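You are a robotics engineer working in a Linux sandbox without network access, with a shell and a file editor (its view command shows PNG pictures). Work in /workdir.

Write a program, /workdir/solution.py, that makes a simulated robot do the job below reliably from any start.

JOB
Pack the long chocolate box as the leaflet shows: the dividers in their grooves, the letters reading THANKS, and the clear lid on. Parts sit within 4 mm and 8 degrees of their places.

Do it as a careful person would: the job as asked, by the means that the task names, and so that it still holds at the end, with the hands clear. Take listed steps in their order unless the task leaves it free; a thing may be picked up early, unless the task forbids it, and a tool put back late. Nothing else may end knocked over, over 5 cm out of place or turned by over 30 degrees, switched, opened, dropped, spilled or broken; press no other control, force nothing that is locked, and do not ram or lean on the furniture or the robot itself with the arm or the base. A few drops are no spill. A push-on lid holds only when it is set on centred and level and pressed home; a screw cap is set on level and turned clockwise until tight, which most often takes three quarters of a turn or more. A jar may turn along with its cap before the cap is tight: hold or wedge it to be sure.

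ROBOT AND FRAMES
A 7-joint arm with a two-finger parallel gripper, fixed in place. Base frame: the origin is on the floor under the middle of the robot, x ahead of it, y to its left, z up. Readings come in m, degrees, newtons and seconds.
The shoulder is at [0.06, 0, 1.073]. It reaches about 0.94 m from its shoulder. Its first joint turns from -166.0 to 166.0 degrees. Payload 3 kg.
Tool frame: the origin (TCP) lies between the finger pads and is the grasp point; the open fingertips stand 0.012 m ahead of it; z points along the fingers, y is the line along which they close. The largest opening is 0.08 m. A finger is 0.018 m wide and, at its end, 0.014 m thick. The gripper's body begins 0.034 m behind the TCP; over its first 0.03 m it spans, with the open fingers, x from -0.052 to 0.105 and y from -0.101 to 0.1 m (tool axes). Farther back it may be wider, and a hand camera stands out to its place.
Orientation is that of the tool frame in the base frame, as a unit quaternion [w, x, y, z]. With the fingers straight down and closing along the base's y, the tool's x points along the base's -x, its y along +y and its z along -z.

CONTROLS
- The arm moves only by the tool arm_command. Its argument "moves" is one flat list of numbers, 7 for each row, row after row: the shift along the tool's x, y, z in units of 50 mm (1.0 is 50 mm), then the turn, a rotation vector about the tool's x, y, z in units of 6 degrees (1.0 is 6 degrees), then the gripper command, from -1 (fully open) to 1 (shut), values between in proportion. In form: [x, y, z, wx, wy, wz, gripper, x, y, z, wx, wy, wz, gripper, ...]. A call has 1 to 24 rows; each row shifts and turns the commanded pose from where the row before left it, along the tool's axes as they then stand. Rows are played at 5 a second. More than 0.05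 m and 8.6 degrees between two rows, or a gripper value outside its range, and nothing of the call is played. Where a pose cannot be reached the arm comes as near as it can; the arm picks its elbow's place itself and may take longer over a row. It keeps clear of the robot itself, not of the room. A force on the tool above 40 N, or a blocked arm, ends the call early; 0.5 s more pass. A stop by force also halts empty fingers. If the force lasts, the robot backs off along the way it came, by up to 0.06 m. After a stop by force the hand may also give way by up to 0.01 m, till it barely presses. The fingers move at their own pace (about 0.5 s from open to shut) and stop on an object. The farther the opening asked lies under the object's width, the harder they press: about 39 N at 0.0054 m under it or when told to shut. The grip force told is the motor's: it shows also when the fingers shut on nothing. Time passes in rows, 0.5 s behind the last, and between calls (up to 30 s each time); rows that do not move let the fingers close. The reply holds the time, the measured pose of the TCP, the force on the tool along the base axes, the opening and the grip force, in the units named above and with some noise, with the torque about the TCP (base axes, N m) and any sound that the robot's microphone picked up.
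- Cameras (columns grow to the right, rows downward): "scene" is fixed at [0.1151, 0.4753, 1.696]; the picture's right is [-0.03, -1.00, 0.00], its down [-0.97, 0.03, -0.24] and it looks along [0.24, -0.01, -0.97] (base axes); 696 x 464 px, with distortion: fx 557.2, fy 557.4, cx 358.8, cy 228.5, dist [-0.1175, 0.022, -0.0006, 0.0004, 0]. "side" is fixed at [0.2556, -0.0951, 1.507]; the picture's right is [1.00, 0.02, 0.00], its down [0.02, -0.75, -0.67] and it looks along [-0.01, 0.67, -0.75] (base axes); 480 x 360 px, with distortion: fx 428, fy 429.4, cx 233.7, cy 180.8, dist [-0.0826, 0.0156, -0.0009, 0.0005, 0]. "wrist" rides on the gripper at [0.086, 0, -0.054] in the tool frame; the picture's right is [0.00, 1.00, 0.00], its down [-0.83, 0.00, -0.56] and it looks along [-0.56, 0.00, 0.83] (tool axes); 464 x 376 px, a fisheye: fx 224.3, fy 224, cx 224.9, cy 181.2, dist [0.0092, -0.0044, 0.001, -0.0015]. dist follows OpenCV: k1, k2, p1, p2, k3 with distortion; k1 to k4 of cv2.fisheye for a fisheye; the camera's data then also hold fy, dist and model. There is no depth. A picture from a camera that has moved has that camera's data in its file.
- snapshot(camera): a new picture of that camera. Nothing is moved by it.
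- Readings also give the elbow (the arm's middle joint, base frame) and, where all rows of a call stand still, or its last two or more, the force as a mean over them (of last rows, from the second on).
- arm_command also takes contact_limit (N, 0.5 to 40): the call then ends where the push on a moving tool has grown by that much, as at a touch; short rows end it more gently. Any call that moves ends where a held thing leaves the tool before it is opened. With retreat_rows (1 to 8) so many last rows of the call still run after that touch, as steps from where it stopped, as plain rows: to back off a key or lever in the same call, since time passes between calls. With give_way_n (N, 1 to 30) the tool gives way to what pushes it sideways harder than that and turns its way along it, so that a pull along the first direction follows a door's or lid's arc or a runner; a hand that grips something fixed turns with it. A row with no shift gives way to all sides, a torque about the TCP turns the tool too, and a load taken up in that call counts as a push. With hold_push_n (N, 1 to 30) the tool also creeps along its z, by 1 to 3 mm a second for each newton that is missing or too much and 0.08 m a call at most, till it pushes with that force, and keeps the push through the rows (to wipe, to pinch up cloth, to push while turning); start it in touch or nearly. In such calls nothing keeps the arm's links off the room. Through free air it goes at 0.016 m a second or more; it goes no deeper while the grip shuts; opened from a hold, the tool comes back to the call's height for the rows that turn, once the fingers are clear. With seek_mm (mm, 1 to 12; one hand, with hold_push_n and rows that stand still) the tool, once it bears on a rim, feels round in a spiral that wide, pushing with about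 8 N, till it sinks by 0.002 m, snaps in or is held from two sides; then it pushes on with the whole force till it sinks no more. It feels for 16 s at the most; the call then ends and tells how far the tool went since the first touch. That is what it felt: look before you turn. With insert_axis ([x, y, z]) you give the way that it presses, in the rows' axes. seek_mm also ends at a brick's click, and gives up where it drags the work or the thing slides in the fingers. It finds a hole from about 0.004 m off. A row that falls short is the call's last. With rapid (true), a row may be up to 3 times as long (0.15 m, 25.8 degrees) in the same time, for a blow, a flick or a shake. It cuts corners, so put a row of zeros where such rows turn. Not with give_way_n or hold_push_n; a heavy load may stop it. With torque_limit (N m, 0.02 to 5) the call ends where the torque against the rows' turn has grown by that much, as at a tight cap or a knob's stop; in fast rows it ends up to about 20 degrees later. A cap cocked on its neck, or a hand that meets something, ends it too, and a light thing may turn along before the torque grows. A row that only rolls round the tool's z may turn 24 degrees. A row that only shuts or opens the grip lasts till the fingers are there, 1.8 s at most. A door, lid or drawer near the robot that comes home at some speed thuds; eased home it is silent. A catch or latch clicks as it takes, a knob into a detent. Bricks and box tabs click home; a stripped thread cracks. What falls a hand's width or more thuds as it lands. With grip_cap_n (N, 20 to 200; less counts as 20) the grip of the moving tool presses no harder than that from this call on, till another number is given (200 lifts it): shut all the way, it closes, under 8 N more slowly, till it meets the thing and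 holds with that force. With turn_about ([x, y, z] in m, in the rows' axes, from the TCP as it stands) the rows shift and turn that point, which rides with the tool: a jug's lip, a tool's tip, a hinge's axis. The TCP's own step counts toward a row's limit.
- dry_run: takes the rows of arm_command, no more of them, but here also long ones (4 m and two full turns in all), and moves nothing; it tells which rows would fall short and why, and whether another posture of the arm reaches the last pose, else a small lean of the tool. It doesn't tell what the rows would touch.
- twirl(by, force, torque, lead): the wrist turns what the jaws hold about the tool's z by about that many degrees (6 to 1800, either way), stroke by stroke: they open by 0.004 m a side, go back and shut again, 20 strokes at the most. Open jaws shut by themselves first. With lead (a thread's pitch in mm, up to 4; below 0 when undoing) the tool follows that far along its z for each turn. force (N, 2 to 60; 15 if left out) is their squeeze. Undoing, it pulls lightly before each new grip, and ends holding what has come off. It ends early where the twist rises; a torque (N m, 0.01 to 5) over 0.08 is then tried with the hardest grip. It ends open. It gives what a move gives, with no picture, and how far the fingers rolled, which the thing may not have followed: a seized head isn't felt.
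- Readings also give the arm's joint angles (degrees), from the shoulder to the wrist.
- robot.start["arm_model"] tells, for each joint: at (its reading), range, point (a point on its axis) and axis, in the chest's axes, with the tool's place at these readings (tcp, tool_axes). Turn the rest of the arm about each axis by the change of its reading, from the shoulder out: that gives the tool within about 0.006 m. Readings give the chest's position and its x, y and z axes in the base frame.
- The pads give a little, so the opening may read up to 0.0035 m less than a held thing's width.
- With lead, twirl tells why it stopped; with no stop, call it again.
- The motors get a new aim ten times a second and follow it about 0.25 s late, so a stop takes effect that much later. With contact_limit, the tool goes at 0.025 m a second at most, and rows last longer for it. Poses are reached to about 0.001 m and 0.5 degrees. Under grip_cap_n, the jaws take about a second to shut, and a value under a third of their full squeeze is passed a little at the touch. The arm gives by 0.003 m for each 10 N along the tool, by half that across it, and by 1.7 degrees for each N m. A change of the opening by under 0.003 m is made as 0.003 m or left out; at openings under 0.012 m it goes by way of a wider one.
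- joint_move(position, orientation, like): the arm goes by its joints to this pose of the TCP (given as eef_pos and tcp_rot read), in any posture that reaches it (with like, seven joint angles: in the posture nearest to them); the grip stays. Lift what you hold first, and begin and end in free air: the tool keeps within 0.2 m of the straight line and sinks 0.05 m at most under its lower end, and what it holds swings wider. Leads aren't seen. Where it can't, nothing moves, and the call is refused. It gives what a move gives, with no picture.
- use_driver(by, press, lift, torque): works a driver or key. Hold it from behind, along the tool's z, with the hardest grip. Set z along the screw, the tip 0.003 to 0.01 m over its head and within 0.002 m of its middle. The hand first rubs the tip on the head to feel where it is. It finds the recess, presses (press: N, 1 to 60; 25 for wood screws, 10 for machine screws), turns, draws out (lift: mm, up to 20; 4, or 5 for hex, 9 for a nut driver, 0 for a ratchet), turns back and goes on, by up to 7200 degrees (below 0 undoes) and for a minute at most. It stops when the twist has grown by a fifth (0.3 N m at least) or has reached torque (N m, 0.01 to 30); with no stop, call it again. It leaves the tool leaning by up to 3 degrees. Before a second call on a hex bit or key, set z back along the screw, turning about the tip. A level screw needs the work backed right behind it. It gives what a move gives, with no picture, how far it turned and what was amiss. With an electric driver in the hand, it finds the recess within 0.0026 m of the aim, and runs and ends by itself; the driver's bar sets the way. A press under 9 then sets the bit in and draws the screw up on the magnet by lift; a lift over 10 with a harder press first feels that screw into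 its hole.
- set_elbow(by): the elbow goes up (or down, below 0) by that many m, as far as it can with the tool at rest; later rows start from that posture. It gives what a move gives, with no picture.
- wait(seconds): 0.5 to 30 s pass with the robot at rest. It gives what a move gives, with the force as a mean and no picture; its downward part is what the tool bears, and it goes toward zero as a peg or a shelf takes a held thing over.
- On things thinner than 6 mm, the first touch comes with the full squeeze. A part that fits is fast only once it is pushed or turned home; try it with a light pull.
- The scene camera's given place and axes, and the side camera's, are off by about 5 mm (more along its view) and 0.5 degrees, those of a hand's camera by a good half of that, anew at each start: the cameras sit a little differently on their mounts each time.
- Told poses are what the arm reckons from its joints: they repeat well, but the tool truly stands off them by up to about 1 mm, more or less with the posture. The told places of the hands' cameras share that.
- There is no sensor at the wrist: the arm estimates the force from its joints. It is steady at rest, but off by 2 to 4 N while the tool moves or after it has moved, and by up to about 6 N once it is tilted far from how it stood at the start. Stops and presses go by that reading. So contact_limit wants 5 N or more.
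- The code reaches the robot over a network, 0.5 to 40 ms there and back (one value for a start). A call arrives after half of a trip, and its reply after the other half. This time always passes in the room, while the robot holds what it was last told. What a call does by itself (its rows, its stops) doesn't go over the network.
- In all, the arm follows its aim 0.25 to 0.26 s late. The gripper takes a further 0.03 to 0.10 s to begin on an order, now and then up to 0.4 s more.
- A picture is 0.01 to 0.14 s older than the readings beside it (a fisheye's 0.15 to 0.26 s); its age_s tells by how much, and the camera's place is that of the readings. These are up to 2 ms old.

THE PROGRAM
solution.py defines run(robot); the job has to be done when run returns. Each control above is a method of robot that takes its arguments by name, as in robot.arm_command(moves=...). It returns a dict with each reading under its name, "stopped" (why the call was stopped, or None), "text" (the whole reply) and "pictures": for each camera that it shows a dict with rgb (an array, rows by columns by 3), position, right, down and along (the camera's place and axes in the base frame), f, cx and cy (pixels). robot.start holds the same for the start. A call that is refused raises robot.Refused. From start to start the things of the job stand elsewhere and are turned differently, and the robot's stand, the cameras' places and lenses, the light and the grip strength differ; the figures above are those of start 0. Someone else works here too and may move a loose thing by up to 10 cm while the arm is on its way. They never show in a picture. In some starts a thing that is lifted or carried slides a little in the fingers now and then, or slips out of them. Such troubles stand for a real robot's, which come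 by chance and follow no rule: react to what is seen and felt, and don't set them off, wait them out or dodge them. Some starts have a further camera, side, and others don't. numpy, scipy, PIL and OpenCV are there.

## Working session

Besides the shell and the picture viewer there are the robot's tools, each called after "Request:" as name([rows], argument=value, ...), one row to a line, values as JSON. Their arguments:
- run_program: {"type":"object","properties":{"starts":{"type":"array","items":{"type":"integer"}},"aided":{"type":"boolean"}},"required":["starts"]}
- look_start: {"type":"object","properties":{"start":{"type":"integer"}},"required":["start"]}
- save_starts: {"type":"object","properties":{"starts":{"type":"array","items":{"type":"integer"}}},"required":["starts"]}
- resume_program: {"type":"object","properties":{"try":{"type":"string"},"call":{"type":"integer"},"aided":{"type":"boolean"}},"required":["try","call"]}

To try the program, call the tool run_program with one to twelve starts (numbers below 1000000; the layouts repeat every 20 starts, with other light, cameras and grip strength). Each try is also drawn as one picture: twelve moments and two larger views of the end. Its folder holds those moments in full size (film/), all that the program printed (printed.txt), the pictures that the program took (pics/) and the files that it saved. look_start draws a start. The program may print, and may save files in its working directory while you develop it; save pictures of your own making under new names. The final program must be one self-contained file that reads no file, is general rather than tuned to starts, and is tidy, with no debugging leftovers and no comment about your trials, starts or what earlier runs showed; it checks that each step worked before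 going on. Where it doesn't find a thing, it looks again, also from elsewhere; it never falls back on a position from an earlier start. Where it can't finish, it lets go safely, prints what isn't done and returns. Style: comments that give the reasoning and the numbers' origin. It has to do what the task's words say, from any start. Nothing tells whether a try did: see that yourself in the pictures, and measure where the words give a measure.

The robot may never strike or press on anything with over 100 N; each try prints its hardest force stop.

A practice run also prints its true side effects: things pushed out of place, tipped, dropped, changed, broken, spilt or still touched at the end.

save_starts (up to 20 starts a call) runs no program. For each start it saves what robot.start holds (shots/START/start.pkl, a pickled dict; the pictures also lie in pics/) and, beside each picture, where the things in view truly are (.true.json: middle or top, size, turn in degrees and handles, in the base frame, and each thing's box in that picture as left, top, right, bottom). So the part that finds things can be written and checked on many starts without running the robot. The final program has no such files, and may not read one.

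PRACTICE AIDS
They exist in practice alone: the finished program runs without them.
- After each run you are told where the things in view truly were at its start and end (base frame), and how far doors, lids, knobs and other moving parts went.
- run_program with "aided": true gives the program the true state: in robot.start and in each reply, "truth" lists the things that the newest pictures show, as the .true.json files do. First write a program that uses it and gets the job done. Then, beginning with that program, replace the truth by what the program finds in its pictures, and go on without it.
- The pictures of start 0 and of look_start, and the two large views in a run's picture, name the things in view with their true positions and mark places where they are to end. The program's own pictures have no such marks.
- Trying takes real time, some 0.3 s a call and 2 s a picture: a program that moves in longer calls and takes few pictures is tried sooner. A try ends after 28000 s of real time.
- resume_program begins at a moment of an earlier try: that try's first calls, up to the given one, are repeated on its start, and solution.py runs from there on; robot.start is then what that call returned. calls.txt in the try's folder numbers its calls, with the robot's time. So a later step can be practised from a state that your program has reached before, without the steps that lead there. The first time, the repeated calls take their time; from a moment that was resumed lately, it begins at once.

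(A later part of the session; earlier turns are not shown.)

Request:
run_program(starts=[286,287,288,289,290,291,292,293,294,295,296,297])

```text
start 286: the program ran to its end; ended at 475 s after 400 calls; force stops 0; side effects: none; picture: runs/071_start286/film.png
truly, at the start (base frame, m): long chocolate box middle [0.535, 0.12, 0.729], turned -90.0 degrees; card divider middle [0.437, 0.369, 0.743], turned -82.0 degrees; card divider middle [0.473, 0.375, 0.743], turned -82.0 degrees; card divider middle [0.509, 0.38, 0.743], turned -82.0 degrees; card divider middle [0.544, 0.385, 0.743], turned -82.0 degrees; card divider middle [0.58, 0.391, 0.743], turned -82.0 degrees; pink letter chocolate middle [0.368, -0.005, 0.732], turned -161.0 degrees; yellow letter chocolate middle [0.4, 0.124, 0.732], turned 81.0 degrees; green letter chocolate middle [0.664, -0.18, 0.736], turned -97.0 degrees; blue letter chocolate middle [0.389, 0.252, 0.732], turned -28.0 degrees; orange letter chocolate middle [0.508, -0.177, 0.735], turned 179.0 degrees; purple letter chocolate middle [0.456, 0.064, 0.732], turned -81.0 degrees; clear chocolate box lid middle [0.633, 0.149, 0.736], turned -76.0 degrees; divider rack middle [0.509, 0.38, 0.729], turned -82.0 degrees; peach wrapping sheet middle [0.1, 0.595, 0.62], its own corners [[-0.025, 0.72, 0.62], [-0.025, 0.47, 0.62], [0.225, 0.47, 0.62], [0.225, 0.72, 0.62]], 100% lying open
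truly, at the end (base frame, m): long chocolate box middle [0.539, 0.118, 0.729], turned -90.0 degrees; card divider middle [0.539, 0.189, 0.737], turned 180.0 degrees; card divider middle [0.539, 0.153, 0.737], turned 180.0 degrees; card divider middle [0.539, 0.118, 0.737], turned -180.0 degrees; card divider middle [0.54, 0.082, 0.737], turned -180.0 degrees; card divider middle [0.54, 0.047, 0.737], turned -180.0 degrees; pink letter chocolate middle [0.539, 0.208, 0.736], turned -90.0 degrees; yellow letter chocolate middle [0.539, 0.172, 0.736], turned 90.0 degrees; green letter chocolate middle [0.539, 0.136, 0.736], turned -89.0 degrees; blue letter chocolate middle [0.54, 0.099, 0.736], turned -90.0 degrees; orange letter chocolate middle [0.539, 0.064, 0.736], turned -90.0 degrees; purple letter chocolate middle [0.539, 0.028, 0.736], turned -90.0 degrees; clear chocolate box lid middle [0.539, 0.119, 0.74], turned -90.0 degrees; setting board middle [0.576, -0.088, 0.724], turned -97.0 degrees; divider rack middle [0.507, 0.38, 0.729], turned -81.0 degrees; chocolate leaflet middle [0.799, 0.12, 0.853], turned -90.0 degrees
truly, parts that move: top small-parts cabinet drawer slides from 0 (shut) to 315 (open) mm: 0 at the start, 0 to 0 on the way, 0 at the end
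Trouble: the part slipped out of the fingers.
The box is packed.

start 287: the program ran to its end; ended at 547 s after 460 calls; force stops 0; side effects: none; picture: runs/071_start287/film.png
truly, at the start (base frame, m): long chocolate box middle [0.355, 0.545, 0.729], turned -58.0 degrees; card divider middle [0.183, 0.682, 0.743], turned -58.0 degrees; card divider middle [0.213, 0.701, 0.743], turned -58.0 degrees; card divider middle [0.243, 0.72, 0.743], turned -58.0 degrees; card divider middle [0.274, 0.739, 0.743], turned -58.0 degrees; card divider middle [0.304, 0.759, 0.743], turned -58.0 degrees; pink letter chocolate middle [0.225, 0.43, 0.732], turned -144.0 degrees; yellow letter chocolate middle [0.535, 0.49, 0.732], turned 102.0 degrees; green letter chocolate middle [0.339, 0.428, 0.732], turned -175.0 degrees; blue letter chocolate middle [0.528, 0.334, 0.74], turned -166.0 degrees; orange letter chocolate middle [0.219, 0.518, 0.732], turned 149.0 degrees; purple letter chocolate middle [0.301, 0.385, 0.732], turned 110.0 degrees; clear chocolate box lid middle [0.434, 0.622, 0.736], turned -45.0 degrees; setting board middle [0.469, 0.322, 0.724], turned -40.0 degrees; chocolate leaflet middle [0.548, 0.721, 0.853], turned -45.0 degrees
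truly, at the end (base frame, m): long chocolate box middle [0.358, 0.542, 0.729], turned -58.0 degrees; card divider middle [0.32, 0.603, 0.737], turned -148.0 degrees; card divider middle [0.339, 0.572, 0.737], turned -148.0 degrees; card divider middle [0.358, 0.542, 0.737], turned -148.0 degrees; card divider middle [0.376, 0.512, 0.737], turned -148.0 degrees; card divider middle [0.396, 0.482, 0.737], turned -148.0 degrees; pink letter chocolate middle [0.312, 0.617, 0.736], turned -58.0 degrees; yellow letter chocolate middle [0.33, 0.588, 0.736], turned 122.0 degrees; green letter chocolate middle [0.349, 0.557, 0.736], turned -58.0 degrees; blue letter chocolate middle [0.367, 0.528, 0.736], turned -58.0 degrees; orange letter chocolate middle [0.387, 0.497, 0.736], turned -58.0 degrees; purple letter chocolate middle [0.405, 0.467, 0.736], turned 122.0 degrees; clear chocolate box lid middle [0.357, 0.542, 0.74], turned -58.0 degrees; divider rack middle [0.242, 0.719, 0.729], turned -58.0 degrees; setting board middle [0.469, 0.322, 0.724], turned -40.0 degrees; chocolate leaflet middle [0.548, 0.721, 0.853], turned -45.0 degrees
truly, parts that move: top small-parts cabinet drawer slides from 0 (shut) to 315 (open) mm: 0 at the start, 0 to 0 on the way, 0 at the end
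Trouble: the leaflet is not to be seen.
The box is packed.

start 288: the program ran to its end; ended at 517 s after 443 calls; force stops 0; side effects: none; picture: runs/071_start288/film.png
truly, at the start (base frame, m): long chocolate box middle [0.735, 0.12, 0.729], turned -90.0 degrees; card divider middle [0.686, 0.36, 0.743], turned -100.0 degrees; card divider middle [0.722, 0.354, 0.743], turned -100.0 degrees; card divider middle [0.757, 0.347, 0.743], turned -100.0 degrees; card divider middle [0.793, 0.341, 0.743], turned -100.0 degrees; card divider middle [0.828, 0.335, 0.743], turned -100.0 degrees; pink letter chocolate middle [0.594, 0.125, 0.732], turned -167.0 degrees; yellow letter chocolate middle [0.658, 0.018, 0.732], turned -141.0 degrees; green letter chocolate middle [0.656, 0.158, 0.732], turned 71.0 degrees; blue letter chocolate middle [0.63, -0.107, 0.736], turned 114.0 degrees; orange letter chocolate middle [0.55, -0.025, 0.732], turned 123.0 degrees; purple letter chocolate middle [0.627, 0.216, 0.732], turned 113.0 degrees; clear chocolate box lid middle [0.812, 0.152, 0.736], turned -88.0 degrees; peach wrapping sheet middle [0.3, 0.595, 0.62], its own corners [[0.175, 0.72, 0.62], [0.175, 0.47, 0.62], [0.425, 0.47, 0.62], [0.425, 0.72, 0.62]], 100% lying open
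truly, at the end (base frame, m): long chocolate box middle [0.739, 0.116, 0.729], turned -89.0 degrees; card divider middle [0.738, 0.187, 0.737], turned -179.0 degrees; card divider middle [0.739, 0.152, 0.737], turned -179.0 degrees; card divider middle [0.739, 0.116, 0.737], turned -179.0 degrees; card divider middle [0.74, 0.081, 0.737], turned -179.0 degrees; card divider middle [0.741, 0.045, 0.737], turned -179.0 degrees; pink letter chocolate middle [0.739, 0.205, 0.736], turned -89.0 degrees; yellow letter chocolate middle [0.739, 0.17, 0.736], turned -89.0 degrees; green letter chocolate middle [0.739, 0.133, 0.736], turned -89.0 degrees; blue letter chocolate middle [0.74, 0.099, 0.736], turned 90.0 degrees; orange letter chocolate middle [0.741, 0.063, 0.736], turned -89.0 degrees; purple letter chocolate middle [0.74, 0.028, 0.736], turned 90.0 degrees; clear chocolate box lid middle [0.739, 0.117, 0.74], turned -89.0 degrees; setting board middle [0.749, -0.097, 0.724], turned -87.0 degrees; divider rack middle [0.758, 0.346, 0.729], turned -100.0 degrees; chocolate leaflet middle [0.986, 0.181, 0.853], turned -91.0 degrees
Trouble: the divider did not go in.
Trouble: the K is not to be seen.
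The box is packed.

start 289: the program ran to its end; ended at 486 s after 402 calls; force stops 0; side effects: none; picture: runs/071_start289/film.png
truly, at the start (base frame, m): long chocolate box middle [0.254, 0.562, 0.729], turned -51.0 degrees; card divider middle [0.021, 0.622, 0.743], turned -61.0 degrees; card divider middle [0.052, 0.639, 0.743], turned -61.0 degrees; card divider middle [0.084, 0.656, 0.743], turned -61.0 degrees; card divider middle [0.115, 0.674, 0.743], turned -61.0 degrees; card divider middle [0.147, 0.691, 0.743], turned -61.0 degrees; pink letter chocolate middle [0.631, 0.562, 0.732], turned 58.0 degrees; yellow letter chocolate middle [0.15, 0.459, 0.732], turned -134.0 degrees; green letter chocolate middle [0.484, 0.472, 0.74], turned 132.0 degrees; blue letter chocolate middle [0.277, 0.319, 0.732], turned 69.0 degrees; orange letter chocolate middle [0.231, 0.389, 0.732], turned 27.0 degrees; purple letter chocolate middle [0.441, 0.443, 0.74], turned 95.0 degrees; clear chocolate box lid middle [0.315, 0.629, 0.736], turned -40.0 degrees; setting board middle [0.452, 0.378, 0.724], turned -52.0 degrees
truly, at the end (base frame, m): long chocolate box middle [0.258, 0.563, 0.729], turned -49.0 degrees; card divider middle [0.211, 0.617, 0.737], turned -139.0 degrees; card divider middle [0.235, 0.591, 0.737], turned -139.0 degrees; card divider middle [0.258, 0.563, 0.737], turned -139.0 degrees; card divider middle [0.281, 0.536, 0.737], turned -139.0 degrees; card divider middle [0.305, 0.51, 0.737], turned -139.0 degrees; pink letter chocolate middle [0.2, 0.63, 0.736], turned -49.0 degrees; yellow letter chocolate middle [0.223, 0.604, 0.736], turned -49.0 degrees; green letter chocolate middle [0.246,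 0.577, 0.736], turned -49.0 degrees; blue letter chocolate middle [0.269, 0.55, 0.736], turned 131.0 degrees; orange letter chocolate middle [0.292, 0.524, 0.736], turned -50.0 degrees; purple letter chocolate middle [0.315, 0.495, 0.736], turned 130.0 degrees; clear chocolate box lid middle [0.257, 0.563, 0.74], turned -49.0 degrees; divider rack middle [0.081, 0.656, 0.729], turned -61.0 degrees; setting board middle [0.452, 0.378, 0.724], turned -52.0 degrees; chocolate leaflet middle [0.406, 0.767, 0.853], turned -49.0 degrees
truly, parts that move: top small-parts cabinet drawer slides from 0 (shut) to 315 (open) mm: 0 at the start, 0 to 0 on the way, 0 at the end
The box is packed.

start 290: the program ran to its end; ended at 570 s after 474 calls; force stops 0; side effects: none; picture: runs/071_start290/film.png
truly, at the start (base frame, m): long chocolate box middle [0.343, 0.461, 0.729], turned 138.0 degrees; card divider middle [0.195, 0.625, 0.743], turned -51.0 degrees; card divider middle [0.223, 0.647, 0.743], turned -51.0 degrees; card divider middle [0.251, 0.67, 0.743], turned -51.0 degrees; card divider middle [0.279, 0.693, 0.743], turned -51.0 degrees; card divider middle [0.306, 0.715, 0.743], turned -51.0 degrees; pink letter chocolate middle [0.616, 0.371, 0.74], turned 111.0 degrees; yellow letter chocolate middle [0.359, 0.315, 0.732], turned -71.0 degrees; green letter chocolate middle [0.541, 0.43, 0.74], turned 53.0 degrees; blue letter chocolate middle [0.45, 0.24, 0.732], turned -27.0 degrees; orange letter chocolate middle [0.513, 0.36, 0.74], turned 16.0 degrees; purple letter chocolate middle [0.294, 0.361, 0.732], turned -76.0 degrees; clear chocolate box lid middle [0.432, 0.567, 0.736], turned -37.0 degrees; setting board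 middle [0.546, 0.349, 0.724], turned -42.0 degrees
truly, at the end (base frame, m): long chocolate box middle [0.347, 0.46, 0.729], turned 138.0 degrees; card divider middle [0.294, 0.508, 0.737], turned -132.0 degrees; card divider middle [0.321, 0.483, 0.737], turned -132.0 degrees; card divider middle [0.347, 0.46, 0.737], turned -133.0 degrees; card divider middle [0.373, 0.436, 0.737], turned -132.0 degrees; card divider middle [0.4, 0.411, 0.737], turned -132.0 degrees; pink letter chocolate middle [0.281, 0.52, 0.736], turned -42.0 degrees; yellow letter chocolate middle [0.307, 0.496, 0.736], turned -43.0 degrees; green letter chocolate middle [0.334, 0.471, 0.736], turned -41.0 degrees; blue letter chocolate middle [0.36, 0.448, 0.736], turned -42.0 degrees; orange letter chocolate middle [0.388, 0.424, 0.736], turned -43.0 degrees; purple letter chocolate middle [0.412, 0.4, 0.736], turned -43.0 degrees; clear chocolate box lid middle [0.346, 0.46, 0.74], turned -42.0 degrees; setting board middle [0.546, 0.349, 0.724], turned -42.0 degrees; divider rack middle [0.248, 0.668, 0.729], turned -51.0 degrees; chocolate leaflet middle [0.592, 0.671, 0.853], turned -46.0 degrees
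Trouble: the part slipped out of the fingers.
The box is packed.

start 291: the program ran to its end; ended at 500 s after 424 calls; force stops 0; side effects: none; picture: runs/071_start291/film.png
truly, at the start (base frame, m): long chocolate box middle [0.29, 0.528, 0.729], turned -44.0 degrees; card divider middle [0.059, 0.622, 0.743], turned -43.0 degrees; card divider middle [0.084, 0.649, 0.743], turned -43.0 degrees; card divider middle [0.108, 0.675, 0.743], turned -43.0 degrees; card divider middle [0.133, 0.701, 0.743], turned -43.0 degrees; card divider middle [0.157, 0.728, 0.743], turned -43.0 degrees; pink letter chocolate middle [0.5, 0.456, 0.74], turned -106.0 degrees; yellow letter chocolate middle [0.331, 0.333, 0.736], turned 139.0 degrees; green letter chocolate middle [0.276, 0.37, 0.732], turned -172.0 degrees; blue letter chocolate middle [0.13, 0.488, 0.732], turned 33.0 degrees; orange letter chocolate middle [0.519, 0.385, 0.74], turned 117.0 degrees; purple letter chocolate middle [0.182, 0.413, 0.732], turned 10.0 degrees; clear chocolate box lid middle [0.325, 0.624, 0.736], turned -42.0 degrees; divider rack middle [0.108, 0.675, 0.729], turned -43.0 degrees
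truly, at the end (base frame, m): long chocolate box middle [0.291, 0.528, 0.729], turned -43.0 degrees; card divider middle [0.238, 0.576, 0.737], turned -133.0 degrees; card divider middle [0.265, 0.552, 0.737], turned -133.0 degrees; card divider middle [0.291, 0.528, 0.737], turned -132.0 degrees; card divider middle [0.317, 0.504, 0.737], turned -133.0 degrees; card divider middle [0.343, 0.48, 0.737], turned -133.0 degrees; pink letter chocolate middle [0.225, 0.588, 0.736], turned -42.0 degrees; yellow letter chocolate middle [0.252, 0.564, 0.736], turned 138.0 degrees; green letter chocolate middle [0.278, 0.541, 0.736], turned -42.0 degrees; blue letter chocolate middle [0.304, 0.517, 0.736], turned -43.0 degrees; orange letter chocolate middle [0.33, 0.492, 0.736], turned -43.0 degrees; purple letter chocolate middle [0.357, 0.468, 0.736], turned -43.0 degrees; clear chocolate box lid middle [0.29, 0.528, 0.74], turned -43.0 degrees; setting board middle [0.449, 0.373, 0.724], turned -51.0 degrees; divider rack middle [0.106, 0.672, 0.729], turned -43.0 degrees; chocolate leaflet middle [0.401, 0.782, 0.853], turned -44.0 degrees
truly, parts that move: top small-parts cabinet drawer slides from 0 (shut) to 315 (open) mm: 0 at the start, 0 to 0 on the way, 0 at the end
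Trouble: the A is not to be seen.
Trouble: the part slipped out of the fingers.
Trouble: the part slipped out of the fingers.
The box is packed.

start 292: the program ran to its end; ended at 511 s after 410 calls; force stops 0; side effects: none; picture: runs/071_start292/film.png
truly, at the start (base frame, m): long chocolate box middle [0.074, 0.728, 0.729], turned 55.0 degrees; card divider middle [0.17, 0.562, 0.743], turned -50.0 degrees; card divider middle [0.198, 0.585, 0.743], turned -50.0 degrees; card divider middle [0.225, 0.608, 0.743], turned -50.0 degrees; card divider middle [0.253, 0.631, 0.743], turned -50.0 degrees; card divider middle [0.281, 0.654, 0.743], turned -50.0 degrees; pink letter chocolate middle [0.385, 0.306, 0.737], turned 157.0 degrees; yellow letter chocolate middle [0.4, 0.242, 0.732], turned -116.0 degrees; green letter chocolate middle [0.649, 0.467, 0.732], turned -34.0 degrees; blue letter chocolate middle [0.406, 0.398, 0.732], turned -84.0 degrees; orange letter chocolate middle [0.31, 0.55, 0.732], turned -122.0 degrees; purple letter chocolate middle [0.361, 0.438, 0.732], turned -47.0 degrees; clear chocolate box lid middle [0.442, 0.612, 0.736], turned -45.0 degrees; divider rack middle [0.225, 0.608, 0.729], turned -50.0 degrees
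truly, at the end (base frame, m): long chocolate box middle [0.074, 0.73, 0.729], turned 53.0 degrees; card divider middle [0.118, 0.786, 0.737], turned -37.0 degrees; card divider middle [0.095, 0.758, 0.737], turned -38.0 degrees; card divider middle [0.074, 0.73, 0.737], turned -37.0 degrees; card divider middle [0.053, 0.701, 0.737], turned -37.0 degrees; card divider middle [0.032, 0.672, 0.737], turned -37.0 degrees; pink letter chocolate middle [0.128, 0.801, 0.736], turned -127.0 degrees; yellow letter chocolate middle [0.107, 0.771, 0.736], turned -127.0 degrees; green letter chocolate middle [0.085, 0.744, 0.736], turned -128.0 degrees; blue letter chocolate middle [0.064, 0.715, 0.736], turned -127.0 degrees; orange letter chocolate middle [0.042, 0.686, 0.736], turned -127.0 degrees; purple letter chocolate middle [0.021, 0.66, 0.736], turned 53.0 degrees; clear chocolate box lid middle [0.074, 0.729, 0.74], turned 53.0 degrees; divider rack middle [0.226, 0.608, 0.729], turned -50.0 degrees; peach wrapping sheet middle [-0.279, 0.562, 0.62], its own corners [[-0.456, 0.562, 0.62], [-0.279, 0.385, 0.62], [-0.103, 0.562, 0.62], [-0.279, 0.739, 0.62]], 100% lying open
truly, parts that move: top small-parts cabinet drawer slides from 0 (shut) to 315 (open) mm: 0 at the start, 0 to 0 on the way, 0 at the end
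The box is packed.

start 293: the program ran to its end; ended at 456 s after 367 calls; force stops 0; side effects: none; picture: runs/071_start293/film.png
truly, at the start (base frame, m): long chocolate box middle [0.288, 0.37, 0.729], turned -121.0 degrees; card divider middle [0.106, 0.584, 0.743], turned -8.0 degrees; card divider middle [0.111, 0.62, 0.743], turned -8.0 degrees; card divider middle [0.116, 0.656, 0.743], turned -8.0 degrees; card divider middle [0.122, 0.691, 0.743], turned -8.0 degrees; card divider middle [0.127, 0.727, 0.743], turned -8.0 degrees; pink letter chocolate middle [0.206, 0.437, 0.732], turned 16.0 degrees; yellow letter chocolate middle [0.483, 0.401, 0.74], turned -105.0 degrees; green letter chocolate middle [0.299, 0.201, 0.732], turned 27.0 degrees; blue letter chocolate middle [0.627, 0.438, 0.732], turned -83.0 degrees; orange letter chocolate middle [0.365, 0.183, 0.732], turned 58.0 degrees; purple letter chocolate middle [0.212, 0.51, 0.732], turned 18.0 degrees; clear chocolate box lid middle [0.348, 0.552, 0.736], turned -49.0 degrees; divider rack middle [0.116, 0.656, 0.729], turned -8.0 degrees
truly, at the end (base frame, m): long chocolate box middle [0.289, 0.369, 0.729], turned -120.0 degrees; card divider middle [0.325, 0.43, 0.737], turned -31.0 degrees; card divider middle [0.306, 0.399, 0.737], turned -30.0 degrees; card divider middle [0.289, 0.368, 0.737], turned -30.0 degrees; card divider middle [0.271, 0.338, 0.737], turned -30.0 degrees; card divider middle [0.253, 0.307, 0.737], turned -30.0 degrees; pink letter chocolate middle [0.333, 0.446, 0.736], turned -121.0 degrees; yellow letter chocolate middle [0.315, 0.415, 0.736], turned -121.0 degrees; green letter chocolate middle [0.296, 0.385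, 0.736], turned -120.0 degrees; blue letter chocolate middle [0.28, 0.353, 0.736], turned -121.0 degrees; orange letter chocolate middle [0.262, 0.323, 0.736], turned -120.0 degrees; purple letter chocolate middle [0.244, 0.293, 0.736], turned 60.0 degrees; clear chocolate box lid middle [0.289, 0.369, 0.74], turned -120.0 degrees; setting board middle [0.451, 0.3, 0.724], turned -46.0 degrees; divider rack middle [0.117, 0.654, 0.729], turned -8.0 degrees; chocolate leaflet middle [0.462, 0.655, 0.853], turned -46.0 degrees
The box is packed.

start 294: the program ran to its end; ended at 511 s after 409 calls; force stops 0; side effects: none; picture: runs/071_start294/film.png
truly, at the start (base frame, m): long chocolate box middle [0.321, 0.639, 0.729], turned 123.0 degrees; card divider middle [0.103, 0.727, 0.743], turned -57.0 degrees; card divider middle [0.133, 0.747, 0.743], turned -57.0 degrees; card divider middle [0.163, 0.767, 0.743], turned -57.0 degrees; card divider middle [0.193, 0.786, 0.743], turned -57.0 degrees; card divider middle [0.223, 0.806, 0.743], turned -57.0 degrees; pink letter chocolate middle [0.611, 0.508, 0.732], turned 105.0 degrees; yellow letter chocolate middle [0.192, 0.579, 0.732], turned 107.0 degrees; green letter chocolate middle [0.39, 0.399, 0.739], turned -14.0 degrees; blue letter chocolate middle [0.25, 0.484, 0.732], turned -56.0 degrees; orange letter chocolate middle [0.305, 0.422, 0.732], turned -168.0 degrees; purple letter chocolate middle [0.476, 0.561, 0.732], turned -2.0 degrees; clear chocolate box lid middle [0.428, 0.698, 0.736], turned -46.0 degrees; setting board middle [0.502, 0.438, 0.724], turned -45.0 degrees; sealed wafer carton middle [0.825, 0.236, 0.791], turned -60.0 degrees
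truly, at the end (base frame, m): long chocolate box middle [0.324, 0.638, 0.729], turned 123.0 degrees; card divider middle [0.285, 0.698, 0.737], turned -147.0 degrees; card divider middle [0.304, 0.668, 0.737], turned -147.0 degrees; card divider middle [0.324, 0.638, 0.737], turned -147.0 degrees; card divider middle [0.343, 0.608, 0.737], turned -147.0 degrees; card divider middle [0.361, 0.578, 0.737], turned -147.0 degrees; pink letter chocolate middle [0.276, 0.713, 0.736], turned -57.0 degrees; yellow letter chocolate middle [0.295, 0.683, 0.736], turned 122.0 degrees; green letter chocolate middle [0.314, 0.652, 0.736], turned -58.0 degrees; blue letter chocolate middle [0.334, 0.622, 0.736], turned -57.0 degrees; orange letter chocolate middle [0.352, 0.594, 0.736], turned -57.0 degrees; purple letter chocolate middle [0.372, 0.562, 0.736], turned -57.0 degrees; clear chocolate box lid middle [0.323, 0.638, 0.74], turned -57.0 degrees; divider rack middle [0.162, 0.769, 0.729], turned -57.0 degrees; setting board middle [0.502, 0.438, 0.724], turned -45.0 degrees; chocolate leaflet middle [0.511, 0.82, 0.853], turned -44.0 degrees
truly, parts that move: top small-parts cabinet drawer slides from 0 (shut) to 315 (open) mm: 0 at the start, 0 to 0 on the way, 0 at the end
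The box is packed.

start 295: the program ran to its end; ended at 546 s after 429 calls; force stops 0; side effects: none; picture: runs/071_start295/film.png
truly, at the start (base frame, m): long chocolate box middle [0.297, 0.354, 0.729], turned 139.0 degrees; card divider middle [0.144, 0.644, 0.743], turned -32.0 degrees; card divider middle [0.163, 0.675, 0.743], turned -32.0 degrees; card divider middle [0.182, 0.705, 0.743], turned -32.0 degrees; card divider middle [0.201, 0.736, 0.743], turned -32.0 degrees; card divider middle [0.22, 0.767, 0.743], turned -32.0 degrees; pink letter chocolate middle [0.35, 0.494, 0.732], turned 130.0 degrees; yellow letter chocolate middle [0.35, 0.57, 0.732], turned 109.0 degrees; green letter chocolate middle [0.25, 0.516, 0.732], turned 123.0 degrees; blue letter chocolate middle [0.251, 0.601, 0.732], turned -30.0 degrees; orange letter chocolate middle [0.168, 0.527, 0.732], turned 174.0 degrees; purple letter chocolate middle [0.529, 0.423, 0.74], turned -137.0 degrees; clear chocolate box lid middle [0.411, 0.638, 0.736], turned -42.0 degrees; divider rack middle [0.182, 0.705, 0.729], turned -32.0 degrees
truly, at the end (base frame, m): long chocolate box middle [0.3, 0.353, 0.729], turned 139.0 degrees; card divider middle [0.246, 0.399, 0.737], turned -131.0 degrees; card divider middle [0.273, 0.376, 0.737], turned -131.0 degrees; card divider middle [0.299, 0.352, 0.737], turned -131.0 degrees; card divider middle [0.327, 0.33, 0.737], turned -130.0 degrees; card divider middle [0.353, 0.306, 0.737], turned -131.0 degrees; pink letter chocolate middle [0.232, 0.411, 0.736], turned -41.0 degrees; yellow letter chocolate middle [0.259, 0.388, 0.736], turned 139.0 degrees; green letter chocolate middle [0.286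, 0.365, 0.736], turned -40.0 degrees; blue letter chocolate middle [0.313, 0.341, 0.736], turned -40.0 degrees; orange letter chocolate middle [0.34, 0.318, 0.736], turned -41.0 degrees; purple letter chocolate middle [0.367, 0.295, 0.736], turned -40.0 degrees; clear chocolate box lid middle [0.299, 0.353, 0.74], turned -40.0 degrees; setting board middle [0.48, 0.395, 0.724], turned -42.0 degrees; divider rack middle [0.18, 0.702, 0.729], turned -32.0 degrees
truly, parts that move: top small-parts cabinet drawer slides from 0 (shut) to 315 (open) mm: 0 at the start, 0 to 0 on the way, 0 at the end
The box is packed.

start 296: the program ran to its end; ended at 467 s after 386 calls; force stops 0; side effects: none; picture: runs/071_start296/film.png
truly, at the start (base frame, m): long chocolate box middle [0.401, -0.257, 0.729], turned -136.0 degrees; card divider middle [0.458, 0.023, 0.743], turned -144.0 degrees; card divider middle [0.479, -0.006, 0.743], turned -144.0 degrees; card divider middle [0.5, -0.035, 0.743], turned -144.0 degrees; card divider middle [0.521, -0.064, 0.743], turned -144.0 degrees; card divider middle [0.542, -0.094, 0.743], turned -144.0 degrees; pink letter chocolate middle [0.176, -0.271, 0.732], turned -7.0 degrees; yellow letter chocolate middle [0.321, -0.239, 0.732], turned -98.0 degrees; green letter chocolate middle [0.226, -0.228, 0.732], turned -35.0 degrees; blue letter chocolate middle [0.347, -0.518, 0.732], turned 13.0 degrees; orange letter chocolate middle [0.403, -0.352, 0.732], turned 140.0 degrees; purple letter chocolate middle [0.334, -0.125, 0.732], turned -16.0 degrees; clear chocolate box lid middle [0.505, -0.334, 0.736], turned -134.0 degrees; setting board middle [0.262, -0.396, 0.724], turned -135.0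 degrees; sealed wafer carton middle [0.059, -0.719, 0.791], turned -150.0 degrees
truly, at the end (base frame, m): long chocolate box middle [0.402, -0.259, 0.729], turned -135.0 degrees; card divider middle [0.453, -0.209, 0.737], turned 135.0 degrees; card divider middle [0.427, -0.234, 0.737], turned 135.0 degrees; card divider middle [0.402, -0.259, 0.737], turned 135.0 degrees; card divider middle [0.377, -0.284, 0.737], turned 135.0 degrees; card divider middle [0.351, -0.309, 0.737], turned 135.0 degrees; pink letter chocolate middle [0.465, -0.196, 0.736], turned -136.0 degrees; yellow letter chocolate middle [0.44, -0.222, 0.736], turned -136.0 degrees; green letter chocolate middle [0.414, -0.246, 0.736], turned -134.0 degrees; blue letter chocolate middle [0.389, -0.27, 0.736], turned 45.0 degrees; orange letter chocolate middle [0.365, -0.296, 0.736], turned -136.0 degrees; purple letter chocolate middle [0.338, -0.321, 0.736], turned 45.0 degrees; clear chocolate box lid middle [0.402, -0.258, 0.74], turned -135.0 degrees; setting board middle [0.262, -0.396, 0.724], turned -135.0 degrees; divider rack middle [0.498, -0.032, 0.729], turned -144.0 degrees; chocolate leaflet middle [0.593, -0.471, 0.853], turned -135.0 degrees
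truly, parts that move: top small-parts cabinet drawer slides from 0 (shut) to 315 (open) mm: 0 at the start, 0 to 0 on the way, 0 at the end
The box is packed.

start 297: the program ran to its end; ended at 536 s after 444 calls; force stops 0; side effects: none; picture: runs/071_start297/film.png
truly, at the start (base frame, m): long chocolate box middle [0.375, 0.427, 0.729], turned 52.0 degrees; card divider middle [0.158, 0.615, 0.743], turned -77.0 degrees; card divider middle [0.193, 0.624, 0.743], turned -77.0 degrees; card divider middle [0.228, 0.632, 0.743], turned -77.0 degrees; card divider middle [0.263, 0.64, 0.743], turned -77.0 degrees; card divider middle [0.298, 0.648, 0.743], turned -77.0 degrees; pink letter chocolate middle [0.472, 0.329, 0.74], turned 0.0 degrees; yellow letter chocolate middle [0.435, 0.232, 0.732], turned 124.0 degrees; green letter chocolate middle [0.361, 0.539, 0.732], turned 117.0 degrees; blue letter chocolate middle [0.664, 0.438, 0.732], turned -121.0 degrees; orange letter chocolate middle [0.611, 0.47, 0.732], turned -17.0 degrees; purple letter chocolate middle [0.267, 0.489, 0.732], turned -144.0 degrees; clear chocolate box lid middle [0.442, 0.612, 0.736], turned -45.0 degrees; setting board middle [0.502, 0.368, 0.724], turned -45.0 degrees; divider rack middle [0.228, 0.632, 0.729], turned -77.0 degrees
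truly, at the end (base frame, m): long chocolate box middle [0.372, 0.426, 0.729], turned 52.0 degrees; card divider middle [0.415, 0.482, 0.737], turned -38.0 degrees; card divider middle [0.394, 0.454, 0.737], turned -38.0 degrees; card divider middle [0.372, 0.426, 0.737], turned -38.0 degrees; card divider middle [0.35, 0.399, 0.737], turned -38.0 degrees; card divider middle [0.328, 0.37, 0.737], turned -38.0 degrees; pink letter chocolate middle [0.427, 0.497, 0.736], turned -128.0 degrees; yellow letter chocolate middle [0.404, 0.468, 0.736], turned 51.0 degrees; green letter chocolate middle [0.382, 0.44, 0.736], turned -128.0 degrees; blue letter chocolate middle [0.361, 0.413, 0.736], turned -128.0 degrees; orange letter chocolate middle [0.338, 0.384, 0.736], turned -128.0 degrees; purple letter chocolate middle [0.316, 0.357, 0.736], turned -128.0 degrees; clear chocolate box lid middle [0.372, 0.427, 0.74], turned -128.0 degrees; divider rack middle [0.226, 0.631, 0.729], turned -77.0 degrees; setting board middle [0.502, 0.368, 0.724], turned -45.0 degrees; chocolate leaflet middle [0.566, 0.707, 0.853], turned -45.0 degrees
Trouble: the part slipped out of the fingers.
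The box is packed.
```

```bash
cd /workdir && wc -l solution.py && python lint.py; ls runs | tail -15; grep -n -i "trial\|start [0-9]\|debug\|open(\|imwrite\|truth" solution.py | head -20
```

```text
2490 solution.py
2491 lines; long: [] trailing: []
unused run
[(1037, 'trials = cards.repeat(81, 0) @ poses(changes[:, :3], Rotation.from_rotvec(changes[:, 3:] / 12))'), (1038, 'scores = scores_of(trials, blur).reshape(-1, 81)'), (1039, 'cards = trials[81 * np.arange(len(cards)) + scores.argmax(1)]'), (2458, "print(f'Trouble: {trouble}.')"), (2488, 'def run(robot):'), (2490, 'print(f\'Not done: {", ".join(undone)}.\' if undone else \'The box is packed.\')')]
070_start118
070_start3
070_start4
071_start286
071_start287
071_start288
071_start289
071_start290
071_start291
071_start292
071_start293
071_start294
071_start295
071_start296
071_start297
1037:        trials = cards.repeat(81, 0) @ poses(changes[:, :3], Rotation.from_rotvec(changes[:, 3:] / 12))
1038:        scores = scores_of(trials, blur).reshape(-1, 81)
1039:        cards = trials[81 * np.arange(len(cards)) + scores.argmax(1)]
```

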